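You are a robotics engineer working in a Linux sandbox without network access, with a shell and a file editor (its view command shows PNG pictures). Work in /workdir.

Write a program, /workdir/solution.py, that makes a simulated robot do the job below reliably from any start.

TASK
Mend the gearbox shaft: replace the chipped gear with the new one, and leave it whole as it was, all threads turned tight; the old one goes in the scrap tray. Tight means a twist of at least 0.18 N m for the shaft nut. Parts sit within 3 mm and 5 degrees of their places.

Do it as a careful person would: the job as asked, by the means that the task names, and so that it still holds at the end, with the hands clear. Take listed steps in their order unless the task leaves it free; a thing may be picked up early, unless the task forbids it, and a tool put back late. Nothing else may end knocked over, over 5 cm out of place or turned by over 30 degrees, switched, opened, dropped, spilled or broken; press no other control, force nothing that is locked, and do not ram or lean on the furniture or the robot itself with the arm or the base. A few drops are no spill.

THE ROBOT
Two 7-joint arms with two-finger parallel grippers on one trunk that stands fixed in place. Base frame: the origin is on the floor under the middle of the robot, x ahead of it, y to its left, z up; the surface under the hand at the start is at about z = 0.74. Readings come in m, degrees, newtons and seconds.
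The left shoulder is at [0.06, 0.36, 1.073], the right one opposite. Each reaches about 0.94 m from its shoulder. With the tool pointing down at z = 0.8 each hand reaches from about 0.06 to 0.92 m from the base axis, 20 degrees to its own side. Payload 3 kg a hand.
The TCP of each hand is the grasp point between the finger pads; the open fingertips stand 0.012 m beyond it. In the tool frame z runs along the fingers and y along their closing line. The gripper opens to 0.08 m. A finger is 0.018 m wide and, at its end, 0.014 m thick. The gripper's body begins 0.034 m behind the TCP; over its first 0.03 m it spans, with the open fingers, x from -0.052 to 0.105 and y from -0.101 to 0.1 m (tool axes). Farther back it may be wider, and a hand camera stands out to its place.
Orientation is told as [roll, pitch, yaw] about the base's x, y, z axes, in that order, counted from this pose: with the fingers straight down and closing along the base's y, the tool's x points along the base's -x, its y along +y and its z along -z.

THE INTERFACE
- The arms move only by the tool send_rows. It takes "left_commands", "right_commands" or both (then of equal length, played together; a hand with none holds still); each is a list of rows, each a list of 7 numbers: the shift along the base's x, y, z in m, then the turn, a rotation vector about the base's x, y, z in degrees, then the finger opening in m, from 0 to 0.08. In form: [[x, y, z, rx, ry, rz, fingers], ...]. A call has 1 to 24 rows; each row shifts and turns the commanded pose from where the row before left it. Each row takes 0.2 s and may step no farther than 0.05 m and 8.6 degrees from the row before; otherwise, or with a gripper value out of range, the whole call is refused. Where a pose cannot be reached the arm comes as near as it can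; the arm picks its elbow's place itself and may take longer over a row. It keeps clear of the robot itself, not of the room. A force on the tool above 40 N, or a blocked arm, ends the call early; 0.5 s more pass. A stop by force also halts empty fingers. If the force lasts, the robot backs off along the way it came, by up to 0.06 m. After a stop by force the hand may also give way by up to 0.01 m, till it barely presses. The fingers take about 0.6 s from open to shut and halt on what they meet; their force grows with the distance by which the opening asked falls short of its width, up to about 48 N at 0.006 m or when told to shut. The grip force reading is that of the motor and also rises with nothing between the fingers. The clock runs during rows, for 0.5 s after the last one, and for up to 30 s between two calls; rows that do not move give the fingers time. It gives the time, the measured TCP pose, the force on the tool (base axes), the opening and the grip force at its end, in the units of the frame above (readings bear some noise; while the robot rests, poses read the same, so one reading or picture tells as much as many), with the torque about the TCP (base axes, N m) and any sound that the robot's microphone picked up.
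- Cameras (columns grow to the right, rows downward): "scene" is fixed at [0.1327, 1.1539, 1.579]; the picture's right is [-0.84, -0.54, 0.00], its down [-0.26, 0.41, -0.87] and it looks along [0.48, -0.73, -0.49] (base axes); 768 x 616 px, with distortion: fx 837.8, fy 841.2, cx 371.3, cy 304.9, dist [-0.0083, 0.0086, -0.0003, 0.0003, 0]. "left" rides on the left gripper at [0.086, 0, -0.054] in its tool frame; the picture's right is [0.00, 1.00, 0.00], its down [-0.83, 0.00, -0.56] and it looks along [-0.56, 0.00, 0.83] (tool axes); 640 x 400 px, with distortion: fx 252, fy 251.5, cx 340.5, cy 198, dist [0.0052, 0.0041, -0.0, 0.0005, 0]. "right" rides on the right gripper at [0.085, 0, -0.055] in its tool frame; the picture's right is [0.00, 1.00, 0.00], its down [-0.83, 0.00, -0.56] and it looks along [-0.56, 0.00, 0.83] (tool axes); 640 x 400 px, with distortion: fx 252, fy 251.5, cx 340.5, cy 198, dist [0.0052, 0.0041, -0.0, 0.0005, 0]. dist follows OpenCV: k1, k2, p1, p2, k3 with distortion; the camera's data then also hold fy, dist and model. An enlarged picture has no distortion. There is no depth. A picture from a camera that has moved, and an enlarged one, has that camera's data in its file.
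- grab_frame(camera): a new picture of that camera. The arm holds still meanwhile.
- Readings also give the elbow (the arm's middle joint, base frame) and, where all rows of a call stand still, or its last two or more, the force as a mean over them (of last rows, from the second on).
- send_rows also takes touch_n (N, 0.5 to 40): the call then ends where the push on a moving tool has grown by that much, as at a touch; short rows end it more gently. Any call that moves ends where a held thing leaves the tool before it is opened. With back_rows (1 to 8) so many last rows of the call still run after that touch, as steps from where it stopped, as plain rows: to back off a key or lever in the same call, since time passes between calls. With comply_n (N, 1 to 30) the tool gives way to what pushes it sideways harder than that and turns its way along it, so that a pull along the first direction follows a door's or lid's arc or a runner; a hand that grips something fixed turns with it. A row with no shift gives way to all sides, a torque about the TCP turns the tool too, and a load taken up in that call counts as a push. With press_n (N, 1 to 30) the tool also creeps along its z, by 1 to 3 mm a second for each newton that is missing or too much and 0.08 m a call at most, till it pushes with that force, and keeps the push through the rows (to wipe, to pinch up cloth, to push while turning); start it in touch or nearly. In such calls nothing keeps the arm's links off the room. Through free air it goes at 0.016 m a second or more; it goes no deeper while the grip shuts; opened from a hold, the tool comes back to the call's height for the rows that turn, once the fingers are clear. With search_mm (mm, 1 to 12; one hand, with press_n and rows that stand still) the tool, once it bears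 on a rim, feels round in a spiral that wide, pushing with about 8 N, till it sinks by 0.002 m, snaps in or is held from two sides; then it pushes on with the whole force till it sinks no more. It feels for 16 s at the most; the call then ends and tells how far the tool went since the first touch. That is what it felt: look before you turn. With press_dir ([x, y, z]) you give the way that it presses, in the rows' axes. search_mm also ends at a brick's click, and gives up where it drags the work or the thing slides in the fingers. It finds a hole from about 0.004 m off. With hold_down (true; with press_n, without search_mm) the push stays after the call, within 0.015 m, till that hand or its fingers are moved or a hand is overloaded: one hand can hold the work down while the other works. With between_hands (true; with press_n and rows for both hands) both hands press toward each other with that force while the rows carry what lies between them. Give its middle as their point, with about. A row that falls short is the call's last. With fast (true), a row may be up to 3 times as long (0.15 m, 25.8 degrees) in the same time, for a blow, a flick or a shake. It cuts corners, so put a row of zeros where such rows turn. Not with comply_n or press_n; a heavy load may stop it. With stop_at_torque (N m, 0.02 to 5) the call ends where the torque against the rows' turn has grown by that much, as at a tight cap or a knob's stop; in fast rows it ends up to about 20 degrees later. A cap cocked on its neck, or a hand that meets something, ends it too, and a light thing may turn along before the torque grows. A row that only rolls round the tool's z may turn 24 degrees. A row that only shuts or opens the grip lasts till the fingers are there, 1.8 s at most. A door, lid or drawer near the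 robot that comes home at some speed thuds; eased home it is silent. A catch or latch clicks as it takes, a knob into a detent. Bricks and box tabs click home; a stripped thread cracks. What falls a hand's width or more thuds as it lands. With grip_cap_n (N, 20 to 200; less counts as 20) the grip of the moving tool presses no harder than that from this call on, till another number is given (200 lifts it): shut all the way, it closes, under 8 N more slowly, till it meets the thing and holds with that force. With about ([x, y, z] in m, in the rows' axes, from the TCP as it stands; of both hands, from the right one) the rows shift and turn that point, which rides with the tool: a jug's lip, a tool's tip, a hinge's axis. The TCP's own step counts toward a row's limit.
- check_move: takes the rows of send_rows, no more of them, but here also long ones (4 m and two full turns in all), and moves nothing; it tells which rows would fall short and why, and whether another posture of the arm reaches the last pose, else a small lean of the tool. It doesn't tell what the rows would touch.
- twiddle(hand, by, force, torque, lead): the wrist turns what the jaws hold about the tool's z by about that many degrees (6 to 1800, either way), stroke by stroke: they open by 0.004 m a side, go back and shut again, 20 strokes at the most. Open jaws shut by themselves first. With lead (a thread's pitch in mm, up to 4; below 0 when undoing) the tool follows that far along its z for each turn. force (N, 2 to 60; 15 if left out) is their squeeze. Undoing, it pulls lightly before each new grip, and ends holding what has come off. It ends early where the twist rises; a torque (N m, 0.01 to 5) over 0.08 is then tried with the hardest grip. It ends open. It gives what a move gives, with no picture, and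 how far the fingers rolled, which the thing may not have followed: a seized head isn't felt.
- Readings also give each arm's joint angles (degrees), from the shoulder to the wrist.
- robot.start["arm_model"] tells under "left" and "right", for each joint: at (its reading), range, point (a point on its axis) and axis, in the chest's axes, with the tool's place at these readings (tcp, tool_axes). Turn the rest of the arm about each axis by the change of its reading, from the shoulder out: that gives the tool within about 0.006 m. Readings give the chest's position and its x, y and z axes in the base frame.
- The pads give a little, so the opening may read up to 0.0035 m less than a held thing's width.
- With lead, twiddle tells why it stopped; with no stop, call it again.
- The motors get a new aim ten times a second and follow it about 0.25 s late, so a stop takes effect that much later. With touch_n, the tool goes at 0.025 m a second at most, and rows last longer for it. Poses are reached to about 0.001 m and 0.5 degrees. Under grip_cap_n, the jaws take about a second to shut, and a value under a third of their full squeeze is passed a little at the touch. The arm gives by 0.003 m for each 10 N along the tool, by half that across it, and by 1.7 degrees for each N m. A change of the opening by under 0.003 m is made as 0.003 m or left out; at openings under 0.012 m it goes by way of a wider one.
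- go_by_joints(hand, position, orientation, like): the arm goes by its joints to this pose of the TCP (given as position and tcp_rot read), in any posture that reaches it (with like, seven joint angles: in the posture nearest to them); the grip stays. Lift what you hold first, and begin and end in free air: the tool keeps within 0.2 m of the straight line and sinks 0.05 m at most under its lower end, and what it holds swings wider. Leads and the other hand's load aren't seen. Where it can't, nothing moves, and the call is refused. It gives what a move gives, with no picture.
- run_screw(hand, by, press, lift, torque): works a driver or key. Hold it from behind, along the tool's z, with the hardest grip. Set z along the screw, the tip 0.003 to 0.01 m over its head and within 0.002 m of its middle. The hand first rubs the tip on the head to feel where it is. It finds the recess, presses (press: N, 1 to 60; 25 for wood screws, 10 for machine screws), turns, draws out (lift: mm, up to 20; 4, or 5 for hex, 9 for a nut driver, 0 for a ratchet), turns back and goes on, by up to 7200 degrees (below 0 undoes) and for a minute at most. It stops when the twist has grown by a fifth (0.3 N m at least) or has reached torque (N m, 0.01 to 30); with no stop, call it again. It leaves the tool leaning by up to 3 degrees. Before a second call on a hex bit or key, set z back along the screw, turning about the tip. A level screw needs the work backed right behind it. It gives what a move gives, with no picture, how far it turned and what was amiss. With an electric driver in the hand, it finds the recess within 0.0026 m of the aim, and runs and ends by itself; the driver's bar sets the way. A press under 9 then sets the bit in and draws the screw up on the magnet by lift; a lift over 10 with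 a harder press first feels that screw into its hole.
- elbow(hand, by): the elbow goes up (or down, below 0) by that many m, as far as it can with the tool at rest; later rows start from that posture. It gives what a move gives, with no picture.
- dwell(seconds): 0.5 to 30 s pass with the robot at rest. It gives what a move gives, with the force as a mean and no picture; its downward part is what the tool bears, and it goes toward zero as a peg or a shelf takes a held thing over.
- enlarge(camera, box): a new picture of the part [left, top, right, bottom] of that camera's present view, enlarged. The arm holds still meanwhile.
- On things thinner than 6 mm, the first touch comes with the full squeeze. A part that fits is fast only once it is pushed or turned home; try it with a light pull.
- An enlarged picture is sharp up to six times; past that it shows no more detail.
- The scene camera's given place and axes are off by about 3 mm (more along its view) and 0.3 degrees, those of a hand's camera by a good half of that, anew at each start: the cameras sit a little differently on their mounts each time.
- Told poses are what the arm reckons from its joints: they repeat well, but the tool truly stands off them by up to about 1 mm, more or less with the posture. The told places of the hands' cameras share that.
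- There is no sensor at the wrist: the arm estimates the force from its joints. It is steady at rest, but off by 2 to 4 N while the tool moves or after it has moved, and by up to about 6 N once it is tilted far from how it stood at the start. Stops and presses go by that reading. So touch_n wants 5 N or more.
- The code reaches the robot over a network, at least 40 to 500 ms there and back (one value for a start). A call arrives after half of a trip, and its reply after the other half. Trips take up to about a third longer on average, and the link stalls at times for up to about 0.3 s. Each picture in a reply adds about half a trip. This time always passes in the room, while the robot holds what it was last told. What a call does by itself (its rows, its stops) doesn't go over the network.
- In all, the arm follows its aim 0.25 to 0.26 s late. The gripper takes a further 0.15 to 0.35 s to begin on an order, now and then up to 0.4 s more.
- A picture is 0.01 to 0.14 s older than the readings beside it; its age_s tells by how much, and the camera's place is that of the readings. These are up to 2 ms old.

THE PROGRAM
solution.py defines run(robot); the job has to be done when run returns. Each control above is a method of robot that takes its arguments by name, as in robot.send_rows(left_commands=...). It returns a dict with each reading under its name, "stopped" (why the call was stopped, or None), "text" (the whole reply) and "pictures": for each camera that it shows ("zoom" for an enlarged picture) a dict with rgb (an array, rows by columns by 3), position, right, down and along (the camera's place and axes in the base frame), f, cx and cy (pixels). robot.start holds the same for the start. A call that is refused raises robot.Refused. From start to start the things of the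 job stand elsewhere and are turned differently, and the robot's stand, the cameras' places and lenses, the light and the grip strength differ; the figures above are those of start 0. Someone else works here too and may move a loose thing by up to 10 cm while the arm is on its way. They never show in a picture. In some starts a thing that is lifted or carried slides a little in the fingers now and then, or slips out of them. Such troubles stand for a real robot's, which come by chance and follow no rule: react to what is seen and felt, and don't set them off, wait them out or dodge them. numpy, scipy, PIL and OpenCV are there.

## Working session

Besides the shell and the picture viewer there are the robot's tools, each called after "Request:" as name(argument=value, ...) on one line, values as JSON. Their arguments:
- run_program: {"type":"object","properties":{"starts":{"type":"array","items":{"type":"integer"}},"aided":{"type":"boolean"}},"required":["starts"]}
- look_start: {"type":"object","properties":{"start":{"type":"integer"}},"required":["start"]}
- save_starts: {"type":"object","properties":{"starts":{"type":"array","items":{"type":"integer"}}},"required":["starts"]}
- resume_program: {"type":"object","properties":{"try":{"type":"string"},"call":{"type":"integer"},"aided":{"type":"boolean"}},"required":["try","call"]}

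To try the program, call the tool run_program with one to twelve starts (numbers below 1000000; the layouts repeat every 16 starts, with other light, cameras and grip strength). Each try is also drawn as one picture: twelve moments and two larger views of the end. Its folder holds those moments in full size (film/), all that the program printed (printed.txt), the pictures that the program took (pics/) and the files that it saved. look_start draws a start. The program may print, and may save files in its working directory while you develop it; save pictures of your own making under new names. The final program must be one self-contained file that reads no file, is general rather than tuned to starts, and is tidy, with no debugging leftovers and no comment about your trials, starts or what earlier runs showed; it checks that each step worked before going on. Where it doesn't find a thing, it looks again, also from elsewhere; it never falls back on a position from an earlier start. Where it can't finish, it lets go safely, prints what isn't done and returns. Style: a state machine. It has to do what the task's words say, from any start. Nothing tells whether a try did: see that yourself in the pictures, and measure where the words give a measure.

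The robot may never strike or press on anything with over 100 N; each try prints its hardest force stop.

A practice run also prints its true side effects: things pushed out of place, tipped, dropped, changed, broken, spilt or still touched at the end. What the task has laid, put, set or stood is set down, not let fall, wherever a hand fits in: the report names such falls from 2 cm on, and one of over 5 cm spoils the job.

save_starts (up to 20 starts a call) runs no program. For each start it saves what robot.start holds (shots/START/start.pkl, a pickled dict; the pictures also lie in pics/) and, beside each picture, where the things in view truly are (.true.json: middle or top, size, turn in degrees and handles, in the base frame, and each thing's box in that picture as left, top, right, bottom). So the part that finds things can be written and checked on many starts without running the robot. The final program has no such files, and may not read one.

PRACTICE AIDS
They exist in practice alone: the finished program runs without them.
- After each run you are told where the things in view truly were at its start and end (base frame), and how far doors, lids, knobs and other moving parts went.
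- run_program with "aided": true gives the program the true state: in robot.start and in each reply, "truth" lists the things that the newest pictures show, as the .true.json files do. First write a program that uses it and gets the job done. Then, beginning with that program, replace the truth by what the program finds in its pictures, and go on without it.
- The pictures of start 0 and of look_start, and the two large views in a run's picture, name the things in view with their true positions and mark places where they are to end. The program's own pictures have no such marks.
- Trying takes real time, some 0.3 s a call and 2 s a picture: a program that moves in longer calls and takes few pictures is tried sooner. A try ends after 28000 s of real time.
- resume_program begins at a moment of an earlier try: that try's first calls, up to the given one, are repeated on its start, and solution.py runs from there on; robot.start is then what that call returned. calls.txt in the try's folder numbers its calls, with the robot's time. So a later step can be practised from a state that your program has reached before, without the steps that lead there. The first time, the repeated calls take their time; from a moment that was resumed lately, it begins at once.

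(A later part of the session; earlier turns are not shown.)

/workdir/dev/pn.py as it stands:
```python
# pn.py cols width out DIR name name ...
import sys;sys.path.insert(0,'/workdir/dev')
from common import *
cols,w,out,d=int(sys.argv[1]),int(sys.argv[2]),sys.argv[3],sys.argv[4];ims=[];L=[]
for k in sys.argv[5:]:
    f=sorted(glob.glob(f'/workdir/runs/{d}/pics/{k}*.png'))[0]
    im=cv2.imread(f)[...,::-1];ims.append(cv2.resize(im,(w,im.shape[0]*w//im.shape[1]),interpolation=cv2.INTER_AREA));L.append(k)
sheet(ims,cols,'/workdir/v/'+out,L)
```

Request:
run_program(starts=[86013,86014,86015,86016,86017,86018,86019,86020,86021,86022,86023,86024])

```text
start 86013: the program ran to its end; ended at 625 s after 324 calls; force stops 0; side effects: none; picture: runs/052_start86013/film.png
truly, at the start (base frame, m): large gear middle [0.77, 0.17, 0.778], turned -90.0 degrees; synchro hub middle [0.77, 0.17, 0.795], turned -90.0 degrees; brass synchro ring middle [0.77, 0.17, 0.805], turned -90.0 degrees; new gear middle [0.864, 0.095, 0.751], turned 8.0 degrees; black spacer middle [0.77, 0.17, 0.831], turned -90.0 degrees; small gear middle [0.77, 0.17, 0.849], turned -90.0 degrees; synchro hub middle [0.77, 0.17, 0.866], turned -90.0 degrees; ball bearing middle [0.77, 0.17, 0.88], turned -90.0 degrees; shaft nut middle [0.77, 0.17, 0.895], turned -90.0 degrees; chipped gear middle [0.77, 0.17, 0.813], turned -90.0 degrees; scrap tray top [0.82, -0.13, 0.744], turned -90.0 degrees
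truly, at the end (base frame, m): large gear middle [0.77, 0.17, 0.778], turned -90.0 degrees; synchro hub middle [0.77, 0.17, 0.795], turned -90.0 degrees; brass synchro ring middle [0.77, 0.17, 0.805], turned -90.0 degrees; new gear middle [0.77, 0.17, 0.813], turned 34.0 degrees; black spacer middle [0.77, 0.17, 0.831], turned -85.0 degrees; small gear middle [0.77, 0.17, 0.849], turned -85.0 degrees; brass synchro ring middle [0.77, 0.17, 0.856], turned -85.0 degrees; synchro hub middle [0.77, 0.17, 0.866], turned -90.0 degrees; ball bearing middle [0.77, 0.17, 0.88], turned -100.0 degrees; shaft nut middle [0.77, 0.17, 0.895], turned -69.0 degrees; chipped gear middle [0.821, -0.129, 0.755], turned -135.0 degrees; scrap tray top [0.82, -0.13, 0.744], turned -90.0 degrees; leaflet middle [0.923, 0.468, 0.873], turned -78.0 degrees; top left locker door middle [0.804, -0.651, 1.357], turned to 0.0 degrees (shut 0.0, open 105.0)
truly, parts that move: top left locker door turns from 0 (shut) to 105 (open) degrees: 0 at the start, 0 to 0 on the way, 0 at the end
Done

start 86014: the program ran to its end; ended at 571 s after 290 calls; force stops 0; side effects: none; picture: runs/052_start86014/film.png
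truly, at the start (base frame, m): large gear middle [0.82, 0.12, 0.778], turned -90.0 degrees; synchro hub middle [0.82, 0.12, 0.795], turned -90.0 degrees; brass synchro ring middle [0.82, 0.12, 0.805], turned -90.0 degrees; new gear middle [0.682, -0.118, 0.751], turned 41.0 degrees; black spacer middle [0.82, 0.12, 0.831], turned -90.0 degrees; small gear middle [0.82, 0.12, 0.849], turned -90.0 degrees; brass synchro ring middle [0.82, 0.12, 0.856], turned -90.0 degrees; synchro hub middle [0.82, 0.12, 0.866], turned -90.0 degrees; ball bearing middle [0.82, 0.12, 0.88], turned -90.0 degrees; shaft nut middle [0.82, 0.12, 0.895], turned -90.0 degrees; chipped gear middle [0.82, 0.12, 0.813], turned -90.0 degrees; scrap tray top [0.825, -0.081, 0.744], turned -96.0 degrees
truly, at the end (base frame, m): large gear middle [0.82, 0.12, 0.778], turned -90.0 degrees; synchro hub middle [0.82, 0.12, 0.795], turned -90.0 degrees; brass synchro ring middle [0.82, 0.12, 0.805], turned -90.0 degrees; new gear middle [0.82, 0.12, 0.813], turned 64.0 degrees; black spacer middle [0.82, 0.12, 0.831], turned -85.0 degrees; small gear middle [0.82, 0.12, 0.849], turned -65.0 degrees; brass synchro ring middle [0.82, 0.12, 0.856], turned -65.0 degrees; synchro hub middle [0.82, 0.12, 0.866], turned -90.0 degrees; ball bearing middle [0.82, 0.12, 0.88], turned -83.0 degrees; shaft nut middle [0.82, 0.12, 0.895], turned -72.0 degrees; chipped gear middle [0.824, -0.081, 0.755], turned -106.0 degrees; scrap tray top [0.825, -0.081, 0.744], turned -96.0 degrees; top left locker door middle [0.854, -0.701, 1.357], turned to 0.0 degrees (shut 0.0, open 105.0); leaflet middle [1.04, 0.349, 0.873], turned -98.0 degrees
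truly, parts that move: top left locker door turns from 0 (shut) to 105 (open) degrees: 0 at the start, 0 to 0 on the way, 0 at the end
Done

start 86015: the program ran to its end; ended at 639 s after 308 calls; force stops 0; side effects: none; picture: runs/052_start86015/film.png
truly, at the start (base frame, m): large gear middle [0.77, 0.17, 0.778], turned -90.0 degrees; synchro hub middle [0.77, 0.17, 0.795], turned -90.0 degrees; brass synchro ring middle [0.77, 0.17, 0.805], turned -90.0 degrees; new gear middle [0.825, 0.054, 0.751], turned -41.0 degrees; black spacer middle [0.77, 0.17, 0.831], turned -90.0 degrees; small gear middle [0.77, 0.17, 0.849], turned -90.0 degrees; synchro hub middle [0.77, 0.17, 0.866], turned -90.0 degrees; ball bearing middle [0.77, 0.17, 0.88], turned -90.0 degrees; shaft nut middle [0.77, 0.17, 0.895], turned -90.0 degrees; chipped gear middle [0.77, 0.17, 0.813], turned -90.0 degrees; scrap tray top [0.82, -0.13, 0.744], turned -90.0 degrees
truly, at the end (base frame, m): large gear middle [0.77, 0.17, 0.778], turned -90.0 degrees; synchro hub middle [0.77, 0.17, 0.795], turned -90.0 degrees; brass synchro ring middle [0.77, 0.17, 0.805], turned -90.0 degrees; new gear middle [0.77, 0.17, 0.813], turned -57.0 degrees; black spacer middle [0.77, 0.17, 0.831], turned -86.0 degrees; small gear middle [0.77, 0.17, 0.849], turned -65.0 degrees; brass synchro ring middle [0.77, 0.169, 0.856], turned -65.0 degrees; synchro hub middle [0.77, 0.17, 0.866], turned -90.0 degrees; ball bearing middle [0.77, 0.17, 0.88], turned -85.0 degrees; shaft nut middle [0.77, 0.17, 0.895], turned -70.0 degrees; chipped gear middle [0.821, -0.132, 0.755], turned -141.0 degrees; scrap tray top [0.82, -0.13, 0.744], turned -90.0 degrees; top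 left locker door middle [0.804, -0.651, 1.357], turned to 0.0 degrees (shut 0.0, open 105.0); leaflet middle [0.986, 0.333, 0.873], turned -87.0 degrees
truly, parts that move: top left locker door turns from 0 (shut) to 105 (open) degrees: 0 at the start, 0 to 0 on the way, 0 at the end
Done

start 86016: the program ran to its end; ended at 639 s after 305 calls; force stops 0; side effects: none; picture: runs/052_start86016/film.png
truly, at the start (base frame, m): large gear middle [0.77, 0.17, 0.778], turned -90.0 degrees; synchro hub middle [0.77, 0.17, 0.795], turned -90.0 degrees; brass synchro ring middle [0.77, 0.17, 0.805], turned -90.0 degrees; new gear middle [0.766, 0.011, 0.751], turned -121.0 degrees; black spacer middle [0.77, 0.17, 0.831], turned -90.0 degrees; small gear middle [0.77, 0.17, 0.849], turned -90.0 degrees; brass synchro ring middle [0.77, 0.17, 0.856], turned -90.0 degrees; synchro hub middle [0.77, 0.17, 0.866], turned -90.0 degrees; ball bearing middle [0.77, 0.17, 0.88], turned -90.0 degrees; shaft nut middle [0.77, 0.17, 0.895], turned -90.0 degrees; chipped gear middle [0.77, 0.17, 0.813], turned -90.0 degrees; scrap tray top [0.82, -0.13, 0.744], turned -90.0 degrees
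truly, at the end (base frame, m): large gear middle [0.77, 0.17, 0.778], turned -90.0 degrees; synchro hub middle [0.77, 0.17, 0.795], turned -90.0 degrees; brass synchro ring middle [0.77, 0.17, 0.805], turned -90.0 degrees; new gear middle [0.77, 0.17, 0.813], turned -86.0 degrees; black spacer middle [0.77, 0.17, 0.831], turned -86.0 degrees; small gear middle [0.77, 0.17, 0.849], turned -75.0 degrees; brass synchro ring middle [0.77, 0.17, 0.856], turned -75.0 degrees; synchro hub middle [0.77, 0.17, 0.866], turned -90.0 degrees; ball bearing middle [0.77, 0.17, 0.88], turned -81.0 degrees; shaft nut middle [0.77, 0.17, 0.895], turned -70.0 degrees; chipped gear middle [0.821, -0.131, 0.755], turned -137.0 degrees; scrap tray top [0.82, -0.13, 0.744], turned -90.0 degrees; top left locker door middle [0.804, -0.651, 1.357], turned to 0.0 degrees (shut 0.0, open 105.0); leaflet middle [0.95, 0.354, 0.873], turned -92.0 degrees
truly, parts that move: top left locker door turns from 0 (shut) to 105 (open) degrees: 0 at the start, 0 to 0 on the way, 0 at the end
Done

start 86017: the program ran to its end; ended at 562 s after 300 calls; force stops 0; side effects: none; picture: runs/052_start86017/film.png
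truly, at the start (base frame, m): large gear middle [0.77, 0.17, 0.778], turned -90.0 degrees; brass synchro ring middle [0.77, 0.17, 0.785], turned -90.0 degrees; synchro hub middle [0.77, 0.17, 0.795], turned -90.0 degrees; brass synchro ring middle [0.77, 0.17, 0.805], turned -90.0 degrees; new gear middle [0.767, 0.023, 0.751], turned -68.0 degrees; black spacer middle [0.77, 0.17, 0.831], turned -90.0 degrees; small gear middle [0.77, 0.17, 0.849], turned -90.0 degrees; brass synchro ring middle [0.77, 0.17, 0.856], turned -90.0 degrees; synchro hub middle [0.77, 0.17, 0.866], turned -90.0 degrees; ball bearing middle [0.77, 0.17, 0.88], turned -90.0 degrees; shaft nut middle [0.77, 0.17, 0.895], turned -90.0 degrees; chipped gear middle [0.77, 0.17, 0.813], turned -90.0 degrees; scrap tray top [0.82, -0.13, 0.744], turned -90.0 degrees
truly, at the end (base frame, m): large gear middle [0.77, 0.17, 0.778], turned -90.0 degrees; brass synchro ring middle [0.77, 0.17, 0.785], turned -90.0 degrees; synchro hub middle [0.77, 0.17, 0.795], turned -90.0 degrees; brass synchro ring middle [0.77, 0.17, 0.805], turned -90.0 degrees; new gear middle [0.77, 0.17, 0.813], turned -55.0 degrees; black spacer middle [0.77, 0.17, 0.831], turned -85.0 degrees; small gear middle [0.77, 0.17, 0.849], turned -85.0 degrees; brass synchro ring middle [0.77, 0.17, 0.856], turned -84.0 degrees; synchro hub middle [0.77, 0.17, 0.866], turned -90.0 degrees; ball bearing middle [0.77, 0.17, 0.88], turned -80.0 degrees; shaft nut middle [0.77, 0.17, 0.895], turned -70.0 degrees; chipped gear middle [0.822, -0.132, 0.755], turned -138.0 degrees; scrap tray top [0.82, -0.13, 0.744], turned -90.0 degrees; top left locker door middle [0.804, -0.651, 1.357], turned to 0.0 degrees (shut 0.0, open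 105.0); leaflet middle [0.977, 0.503, 0.873], turned -80.0 degrees
truly, parts that move: top left locker door turns from 0 (shut) to 105 (open) degrees: 0 at the start, 0 to 0 on the way, 0 at the end
Done

start 86018: the program ran to its end; ended at 636 s after 305 calls; force stops 0; side effects: none; picture: runs/052_start86018/film.png
truly, at the start (base frame, m): large gear middle [0.77, 0.17, 0.778], turned -90.0 degrees; synchro hub middle [0.77, 0.17, 0.795], turned -90.0 degrees; brass synchro ring middle [0.77, 0.17, 0.805], turned -90.0 degrees; new gear middle [0.628, 0.014, 0.751], turned -79.0 degrees; black spacer middle [0.77, 0.17, 0.831], turned -90.0 degrees; small gear middle [0.77, 0.17, 0.849], turned -90.0 degrees; synchro hub middle [0.77, 0.17, 0.866], turned -90.0 degrees; ball bearing middle [0.77, 0.17, 0.88], turned -90.0 degrees; shaft nut middle [0.77, 0.17, 0.895], turned -90.0 degrees; chipped gear middle [0.77, 0.17, 0.813], turned -90.0 degrees; scrap tray top [0.82, -0.13, 0.744], turned -90.0 degrees
truly, at the end (base frame, m): large gear middle [0.77, 0.17, 0.778], turned -90.0 degrees; synchro hub middle [0.77, 0.17, 0.795], turned -90.0 degrees; brass synchro ring middle [0.77, 0.17, 0.805], turned -90.0 degrees; new gear middle [0.77, 0.17, 0.813], turned -57.0 degrees; black spacer middle [0.77, 0.17, 0.831], turned -85.0 degrees; small gear middle [0.77, 0.17, 0.849], turned -94.0 degrees; brass synchro ring middle [0.77, 0.17, 0.856], turned -94.0 degrees; synchro hub middle [0.77, 0.17, 0.866], turned -90.0 degrees; ball bearing middle [0.77, 0.17, 0.88], turned -80.0 degrees; shaft nut middle [0.77, 0.17, 0.895], turned -70.0 degrees; chipped gear middle [0.82, -0.131, 0.755], turned -148.0 degrees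; scrap tray top [0.82, -0.13, 0.744], turned -90.0 degrees; leaflet middle [0.924, 0.465, 0.873], turned -109.0 degrees; top left locker door middle [0.804, -0.651, 1.357], turned to 0.0 degrees (shut 0.0, open 105.0)
truly, parts that move: top left locker door turns from 0 (shut) to 105 (open) degrees: 0 at the start, 0 to 0 on the way, 0 at the end
Done

start 86019: the program ran to its end; ended at 659 s after 325 calls; force stops 0; side effects: none; picture: runs/052_start86019/film.png
truly, at the start (base frame, m): large gear middle [0.77, 0.17, 0.778], turned -90.0 degrees; synchro hub middle [0.77, 0.17, 0.795], turned -90.0 degrees; brass synchro ring middle [0.77, 0.17, 0.805], turned -90.0 degrees; new gear middle [0.875, 0.119, 0.751], turned -6.0 degrees; black spacer middle [0.77, 0.17, 0.831], turned -90.0 degrees; small gear middle [0.77, 0.17, 0.849], turned -90.0 degrees; synchro hub middle [0.77, 0.17, 0.866], turned -90.0 degrees; ball bearing middle [0.77, 0.17, 0.88], turned -90.0 degrees; shaft nut middle [0.77, 0.17, 0.895], turned -90.0 degrees; chipped gear middle [0.77, 0.17, 0.813], turned -90.0 degrees; scrap tray top [0.82, -0.13, 0.744], turned -90.0 degrees
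truly, at the end (base frame, m): large gear middle [0.77, 0.17, 0.778], turned -90.0 degrees; synchro hub middle [0.77, 0.17, 0.795], turned -90.0 degrees; brass synchro ring middle [0.77, 0.17, 0.805], turned -90.0 degrees; new gear middle [0.77, 0.17, 0.813], turned 21.0 degrees; black spacer middle [0.77, 0.17, 0.831], turned -85.0 degrees; small gear middle [0.77, 0.17, 0.849], turned -84.0 degrees; brass synchro ring middle [0.77, 0.17, 0.856], turned -84.0 degrees; synchro hub middle [0.77, 0.17, 0.866], turned -90.0 degrees; ball bearing middle [0.77, 0.17, 0.88], turned -80.0 degrees; shaft nut middle [0.77, 0.17, 0.895], turned -70.0 degrees; chipped gear middle [0.82, -0.131, 0.755], turned -143.0 degrees; scrap tray top [0.82, -0.13, 0.744], turned -90.0 degrees; top left locker door middle [0.804, -0.651, 1.357], turned to 0.0 degrees (shut 0.0, open 105.0); leaflet middle [1.021, 0.469, 0.873], turned -99.0 degrees
truly, parts that move: top left locker door turns from 0 (shut) to 105 (open) degrees: 0 at the start, 0 to 0 on the way, 0 at the end
Done

start 86020: the program ran to its end; ended at 622 s after 323 calls; force stops 0; side effects: none; picture: runs/052_start86020/film.png
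truly, at the start (base frame, m): large gear middle [0.77, 0.17, 0.778], turned -90.0 degrees; brass synchro ring middle [0.77, 0.17, 0.785], turned -90.0 degrees; synchro hub middle [0.77, 0.17, 0.795], turned -90.0 degrees; brass synchro ring middle [0.77, 0.17, 0.805], turned -90.0 degrees; new gear middle [0.68, -0.079, 0.751], turned -157.0 degrees; black spacer middle [0.77, 0.17, 0.831], turned -90.0 degrees; small gear middle [0.77, 0.17, 0.849], turned -90.0 degrees; brass synchro ring middle [0.77, 0.17, 0.856], turned -90.0 degrees; synchro hub middle [0.77, 0.17, 0.866], turned -90.0 degrees; ball bearing middle [0.77, 0.17, 0.88], turned -90.0 degrees; shaft nut middle [0.77, 0.17, 0.895], turned -90.0 degrees; chipped gear middle [0.77, 0.17, 0.813], turned -90.0 degrees; scrap tray top [0.82, -0.13, 0.744], turned -90.0 degrees
truly, at the end (base frame, m): large gear middle [0.77, 0.17, 0.778], turned -90.0 degrees; brass synchro ring middle [0.77, 0.17, 0.785], turned -90.0 degrees; synchro hub middle [0.77, 0.17, 0.795], turned -90.0 degrees; brass synchro ring middle [0.77, 0.17, 0.805], turned -90.0 degrees; new gear middle [0.77, 0.169, 0.813], turned -131.0 degrees; black spacer middle [0.77, 0.17, 0.831], turned -84.0 degrees; small gear middle [0.77, 0.17, 0.849], turned -61.0 degrees; brass synchro ring middle [0.77, 0.17, 0.856], turned -62.0 degrees; synchro hub middle [0.77, 0.17, 0.866], turned -90.0 degrees; ball bearing middle [0.77, 0.17, 0.88], turned -80.0 degrees; shaft nut middle [0.77, 0.17, 0.895], turned 49.0 degrees; chipped gear middle [0.81, -0.126, 0.755], turned 136.0 degrees; scrap tray top [0.818, -0.13, 0.744], turned -90.0 degrees; top left locker door middle [0.804, -0.651, 1.357], turned to 0.0 degrees (shut 0.0,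 open 105.0); leaflet middle [0.983, 0.445, 0.873], turned -74.0 degrees
truly, parts that move: top left locker door turns from 0 (shut) to 105 (open) degrees: 0 at the start, 0 to 0 on the way, 0 at the end
pull_off: the synchro hub is not in the fingers
scrap: the chipped gear is not in the fingers
Done

start 86021: the program ran to its end; ended at 624 s after 314 calls; force stops 0; side effects: none; picture: runs/052_start86021/film.png
truly, at the start (base frame, m): large gear middle [0.77, 0.17, 0.778], turned -90.0 degrees; brass synchro ring middle [0.77, 0.17, 0.785], turned -90.0 degrees; synchro hub middle [0.77, 0.17, 0.795], turned -90.0 degrees; brass synchro ring middle [0.77, 0.17, 0.805], turned -90.0 degrees; new gear middle [0.882, 0.073, 0.751], turned -108.0 degrees; black spacer middle [0.77, 0.17, 0.831], turned -90.0 degrees; small gear middle [0.77, 0.17, 0.849], turned -90.0 degrees; brass synchro ring middle [0.77, 0.17, 0.856], turned -90.0 degrees; synchro hub middle [0.77, 0.17, 0.866], turned -90.0 degrees; ball bearing middle [0.77, 0.17, 0.88], turned -90.0 degrees; shaft nut middle [0.77, 0.17, 0.895], turned -90.0 degrees; chipped gear middle [0.77, 0.17, 0.813], turned -90.0 degrees; scrap tray top [0.82, -0.13, 0.744], turned -90.0 degrees
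truly, at the end (base frame, m): large gear middle [0.77, 0.17, 0.778], turned -90.0 degrees; brass synchro ring middle [0.77, 0.17, 0.785], turned -90.0 degrees; synchro hub middle [0.77, 0.17, 0.795], turned -90.0 degrees; brass synchro ring middle [0.77, 0.17, 0.805], turned -90.0 degrees; new gear middle [0.77, 0.17, 0.813], turned -85.0 degrees; black spacer middle [0.77, 0.17, 0.831], turned -85.0 degrees; small gear middle [0.77, 0.17, 0.849], turned -85.0 degrees; brass synchro ring middle [0.77, 0.169, 0.856], turned -85.0 degrees; synchro hub middle [0.77, 0.17, 0.866], turned -90.0 degrees; ball bearing middle [0.77, 0.17, 0.88], turned -80.0 degrees; shaft nut middle [0.77, 0.17, 0.895], turned -70.0 degrees; chipped gear middle [0.821, -0.133, 0.755], turned -144.0 degrees; scrap tray top [0.82, -0.13, 0.744], turned -90.0 degrees; top left locker door middle [0.804, -0.651, 1.357], turned to 0.0 degrees (shut 0.0, open 105.0); leaflet middle [0.97, 0.503, 0.873], turned -102.0 degrees
truly, parts that move: top left locker door turns from 0 (shut) to 105 (open) degrees: 0 at the start, 0 to 0 on the way, 0 at the end
Done

start 86022: the program ran to its end; ended at 608 s after 310 calls; force stops 0; side effects: none; picture: runs/052_start86022/film.png
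truly, at the start (base frame, m): large gear middle [0.77, 0.17, 0.778], turned -90.0 degrees; synchro hub middle [0.77, 0.17, 0.795], turned -90.0 degrees; brass synchro ring middle [0.77, 0.17, 0.805], turned -90.0 degrees; new gear middle [0.621, 0.06, 0.751], turned -43.0 degrees; black spacer middle [0.77, 0.17, 0.831], turned -90.0 degrees; small gear middle [0.77, 0.17, 0.849], turned -90.0 degrees; synchro hub middle [0.77, 0.17, 0.866], turned -90.0 degrees; ball bearing middle [0.77, 0.17, 0.88], turned -90.0 degrees; shaft nut middle [0.77, 0.17, 0.895], turned -90.0 degrees; chipped gear middle [0.77, 0.17, 0.813], turned -90.0 degrees; scrap tray top [0.82, -0.13, 0.744], turned -90.0 degrees
truly, at the end (base frame, m): large gear middle [0.77, 0.17, 0.778], turned -90.0 degrees; synchro hub middle [0.77, 0.17, 0.795], turned -90.0 degrees; brass synchro ring middle [0.77, 0.17, 0.805], turned -90.0 degrees; new gear middle [0.77, 0.17, 0.813], turned -25.0 degrees; black spacer middle [0.77, 0.17, 0.831], turned -105.0 degrees; small gear middle [0.77, 0.17, 0.849], turned -63.0 degrees; brass synchro ring middle [0.77, 0.17, 0.856], turned -63.0 degrees; synchro hub middle [0.77, 0.17, 0.866], turned -90.0 degrees; ball bearing middle [0.77, 0.17, 0.88], turned -86.0 degrees; shaft nut middle [0.77, 0.17, 0.895], turned -70.0 degrees; chipped gear middle [0.82, -0.131, 0.755], turned -118.0 degrees; scrap tray top [0.82, -0.13, 0.744], turned -90.0 degrees; top left locker door middle [0.804, -0.651, 1.357], turned to 0.0 degrees (shut 0.0, open 105.0); leaflet middle [0.95, 0.448, 0.873], turned -90.0 degrees
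truly, parts that move: top left locker door turns from 0 (shut) to 105 (open) degrees: 0 at the start, 0 to 0 on the way, 0 at the end
park: the shaft nut is not in the fingers
fetch: the ball bearing is not where it was
Done

start 86023: the program ran to its end; ended at 602 s after 297 calls; force stops 0; side effects: none; picture: runs/052_start86023/film.png
truly, at the start (base frame, m): large gear middle [0.77, 0.17, 0.778], turned -90.0 degrees; synchro hub middle [0.77, 0.17, 0.795], turned -90.0 degrees; brass synchro ring middle [0.77, 0.17, 0.805], turned -90.0 degrees; new gear middle [0.714, 0.027, 0.751], turned 102.0 degrees; black spacer middle [0.77, 0.17, 0.831], turned -90.0 degrees; small gear middle [0.77, 0.17, 0.849], turned -90.0 degrees; brass synchro ring middle [0.77, 0.17, 0.856], turned -90.0 degrees; synchro hub middle [0.77, 0.17, 0.866], turned -90.0 degrees; ball bearing middle [0.77, 0.17, 0.88], turned -90.0 degrees; shaft nut middle [0.77, 0.17, 0.895], turned -90.0 degrees; chipped gear middle [0.77, 0.17, 0.813], turned -90.0 degrees; scrap tray top [0.82, -0.13, 0.744], turned -90.0 degrees
truly, at the end (base frame, m): large gear middle [0.77, 0.17, 0.778], turned -90.0 degrees; synchro hub middle [0.77, 0.17, 0.795], turned -90.0 degrees; brass synchro ring middle [0.77, 0.17, 0.805], turned -90.0 degrees; new gear middle [0.77, 0.17, 0.813], turned 123.0 degrees; black spacer middle [0.77, 0.17, 0.831], turned -85.0 degrees; small gear middle [0.77, 0.17, 0.849], turned -85.0 degrees; brass synchro ring middle [0.77, 0.169, 0.856], turned -85.0 degrees; synchro hub middle [0.77, 0.17, 0.866], turned -90.0 degrees; ball bearing middle [0.77, 0.17, 0.88], turned -84.0 degrees; shaft nut middle [0.77, 0.17, 0.895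], turned -70.0 degrees; chipped gear middle [0.823, -0.132, 0.755], turned -143.0 degrees; scrap tray top [0.82, -0.13, 0.744], turned -90.0 degrees; top left locker door middle [0.804, -0.651, 1.357], turned to 0.0 degrees (shut 0.0, open 105.0); leaflet middle [0.956, 0.34, 0.873], turned -96.0 degrees
truly, parts that move: top left locker door turns from 0 (shut) to 105 (open) degrees: 0 at the start, 0 to 0 on the way, 0 at the end
Done

start 86024: the program ran to its end; ended at 641 s after 307 calls; force stops 0; side effects: none; picture: runs/052_start86024/film.png
truly, at the start (base frame, m): large gear middle [0.77, 0.17, 0.778], turned -90.0 degrees; synchro hub middle [0.77, 0.17, 0.795], turned -90.0 degrees; brass synchro ring middle [0.77, 0.17, 0.805], turned -90.0 degrees; new gear middle [0.667, 0.117, 0.751], turned -2.0 degrees; black spacer middle [0.77, 0.17, 0.831], turned -90.0 degrees; small gear middle [0.77, 0.17, 0.849], turned -90.0 degrees; synchro hub middle [0.77, 0.17, 0.866], turned -90.0 degrees; ball bearing middle [0.77, 0.17, 0.88], turned -90.0 degrees; shaft nut middle [0.77, 0.17, 0.895], turned -90.0 degrees; chipped gear middle [0.77, 0.17, 0.813], turned -90.0 degrees; scrap tray top [0.82, -0.13, 0.744], turned -90.0 degrees
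truly, at the end (base frame, m): large gear middle [0.77, 0.17, 0.778], turned -90.0 degrees; synchro hub middle [0.77, 0.17, 0.795], turned -90.0 degrees; brass synchro ring middle [0.77, 0.17, 0.805], turned -90.0 degrees; new gear middle [0.77, 0.17, 0.813], turned 5.0 degrees; black spacer middle [0.77, 0.17, 0.831], turned -84.0 degrees; small gear middle [0.77, 0.17, 0.849], turned -75.0 degrees; brass synchro ring middle [0.77, 0.17, 0.856], turned -75.0 degrees; synchro hub middle [0.77, 0.17, 0.866], turned -90.0 degrees; ball bearing middle [0.77, 0.17, 0.88], turned -84.0 degrees; shaft nut middle [0.77, 0.17, 0.895], turned -70.0 degrees; chipped gear middle [0.821, -0.13, 0.755], turned -108.0 degrees; scrap tray top [0.82, -0.13, 0.744], turned -90.0 degrees; top left locker door middle [0.804, -0.651, 1.357], turned to 0.0 degrees (shut 0.0, open 105.0)
truly, parts that move: top left locker door turns from 0 (shut) to 105 (open) degrees: 0 at the start, 0 to 0 on the way, 0 at the end
Done
```

View /workdir/runs/052_start86020/film.png

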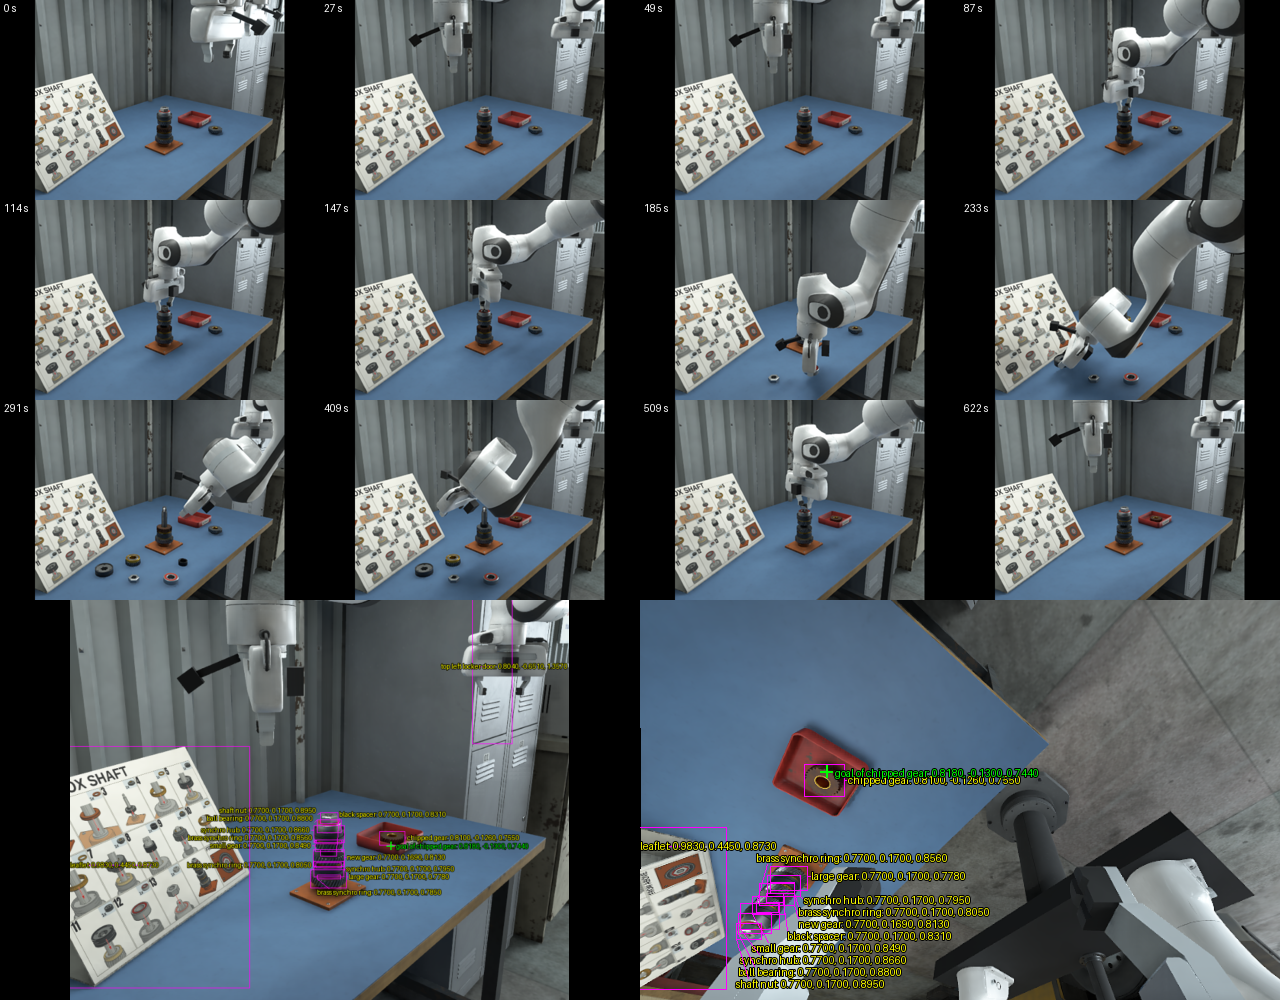

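```bash
cd /workdir; cmp solution.py runs/052_start86020/solution.py && echo same; python -m pyflakes solution.py 2>&1 | head -3; 
A=$(ls runs/052_start86020/pics | grep png | cut -c1-3 | uniq | sed -n 15,34p); python dev/pn.py 5 300 a1.png 052_start86020 $A
B=$(ls runs/052_start86022/pics | grep png | cut -c1-3 | uniq | (tee /tmp/l | sed -n 13,20p; sleep 0.2; tail -12 /tmp/l)); python dev/pn.py 5 300 b.png 052_start86022 $B
```

```text
same
python3.13: No module named pyflakes
```

View /workdir/v/a1.png

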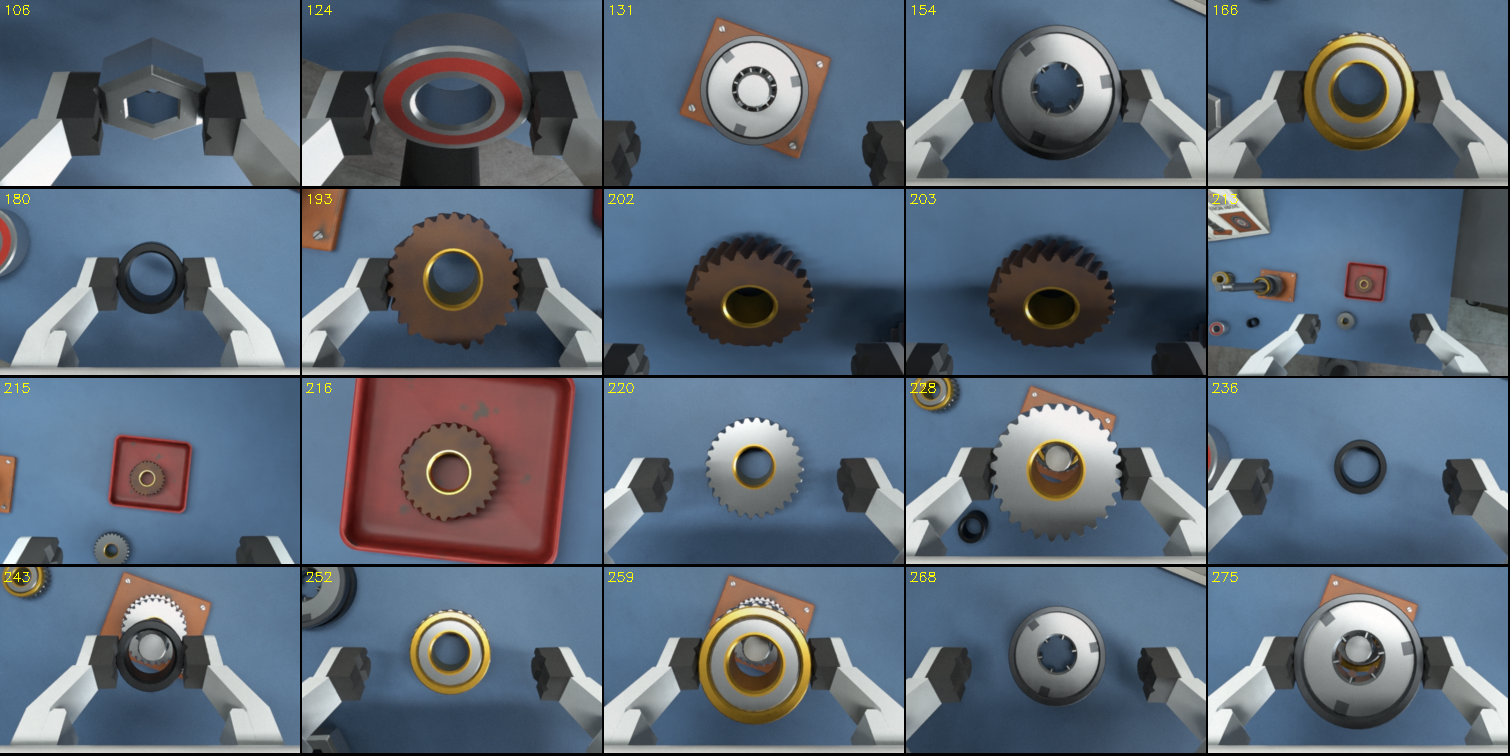

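View /workdir/v/b.png

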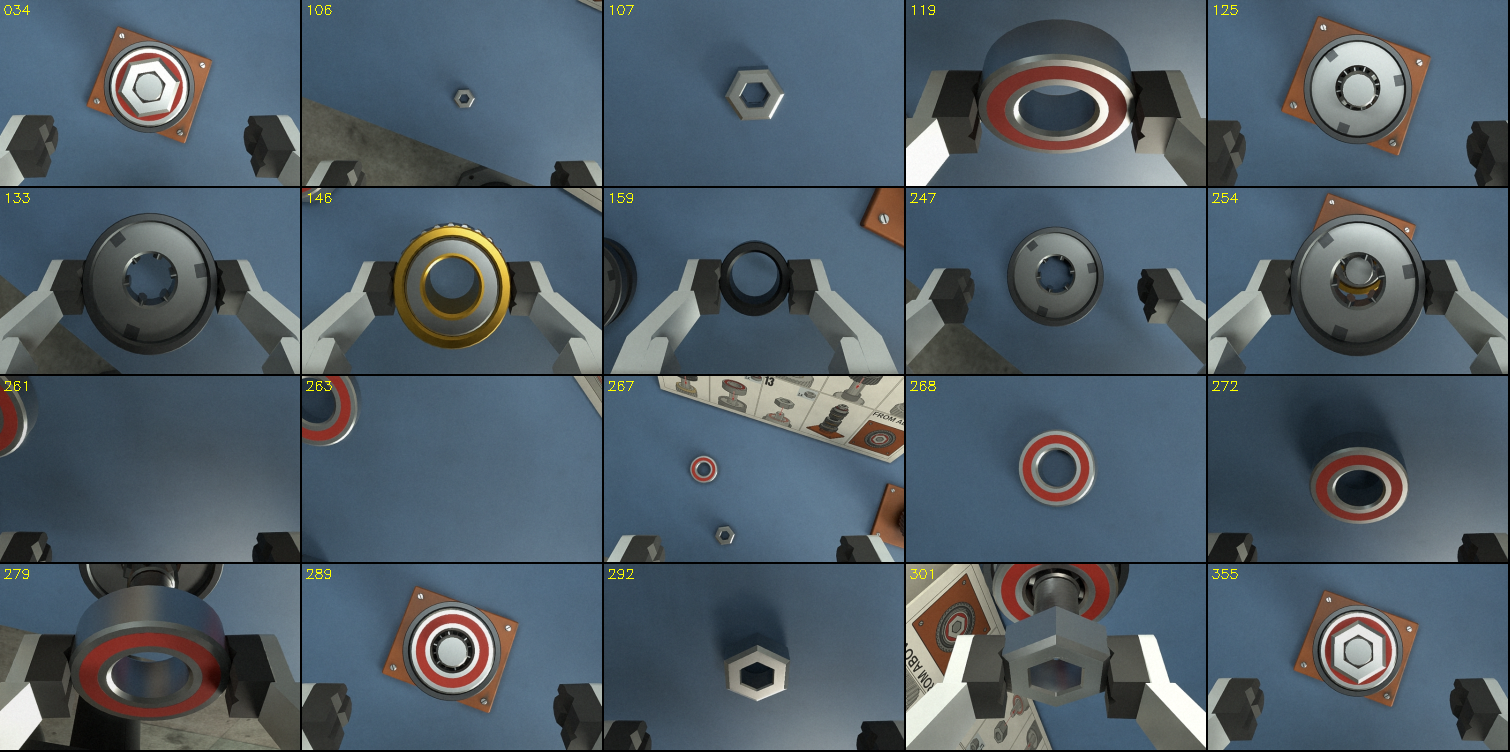

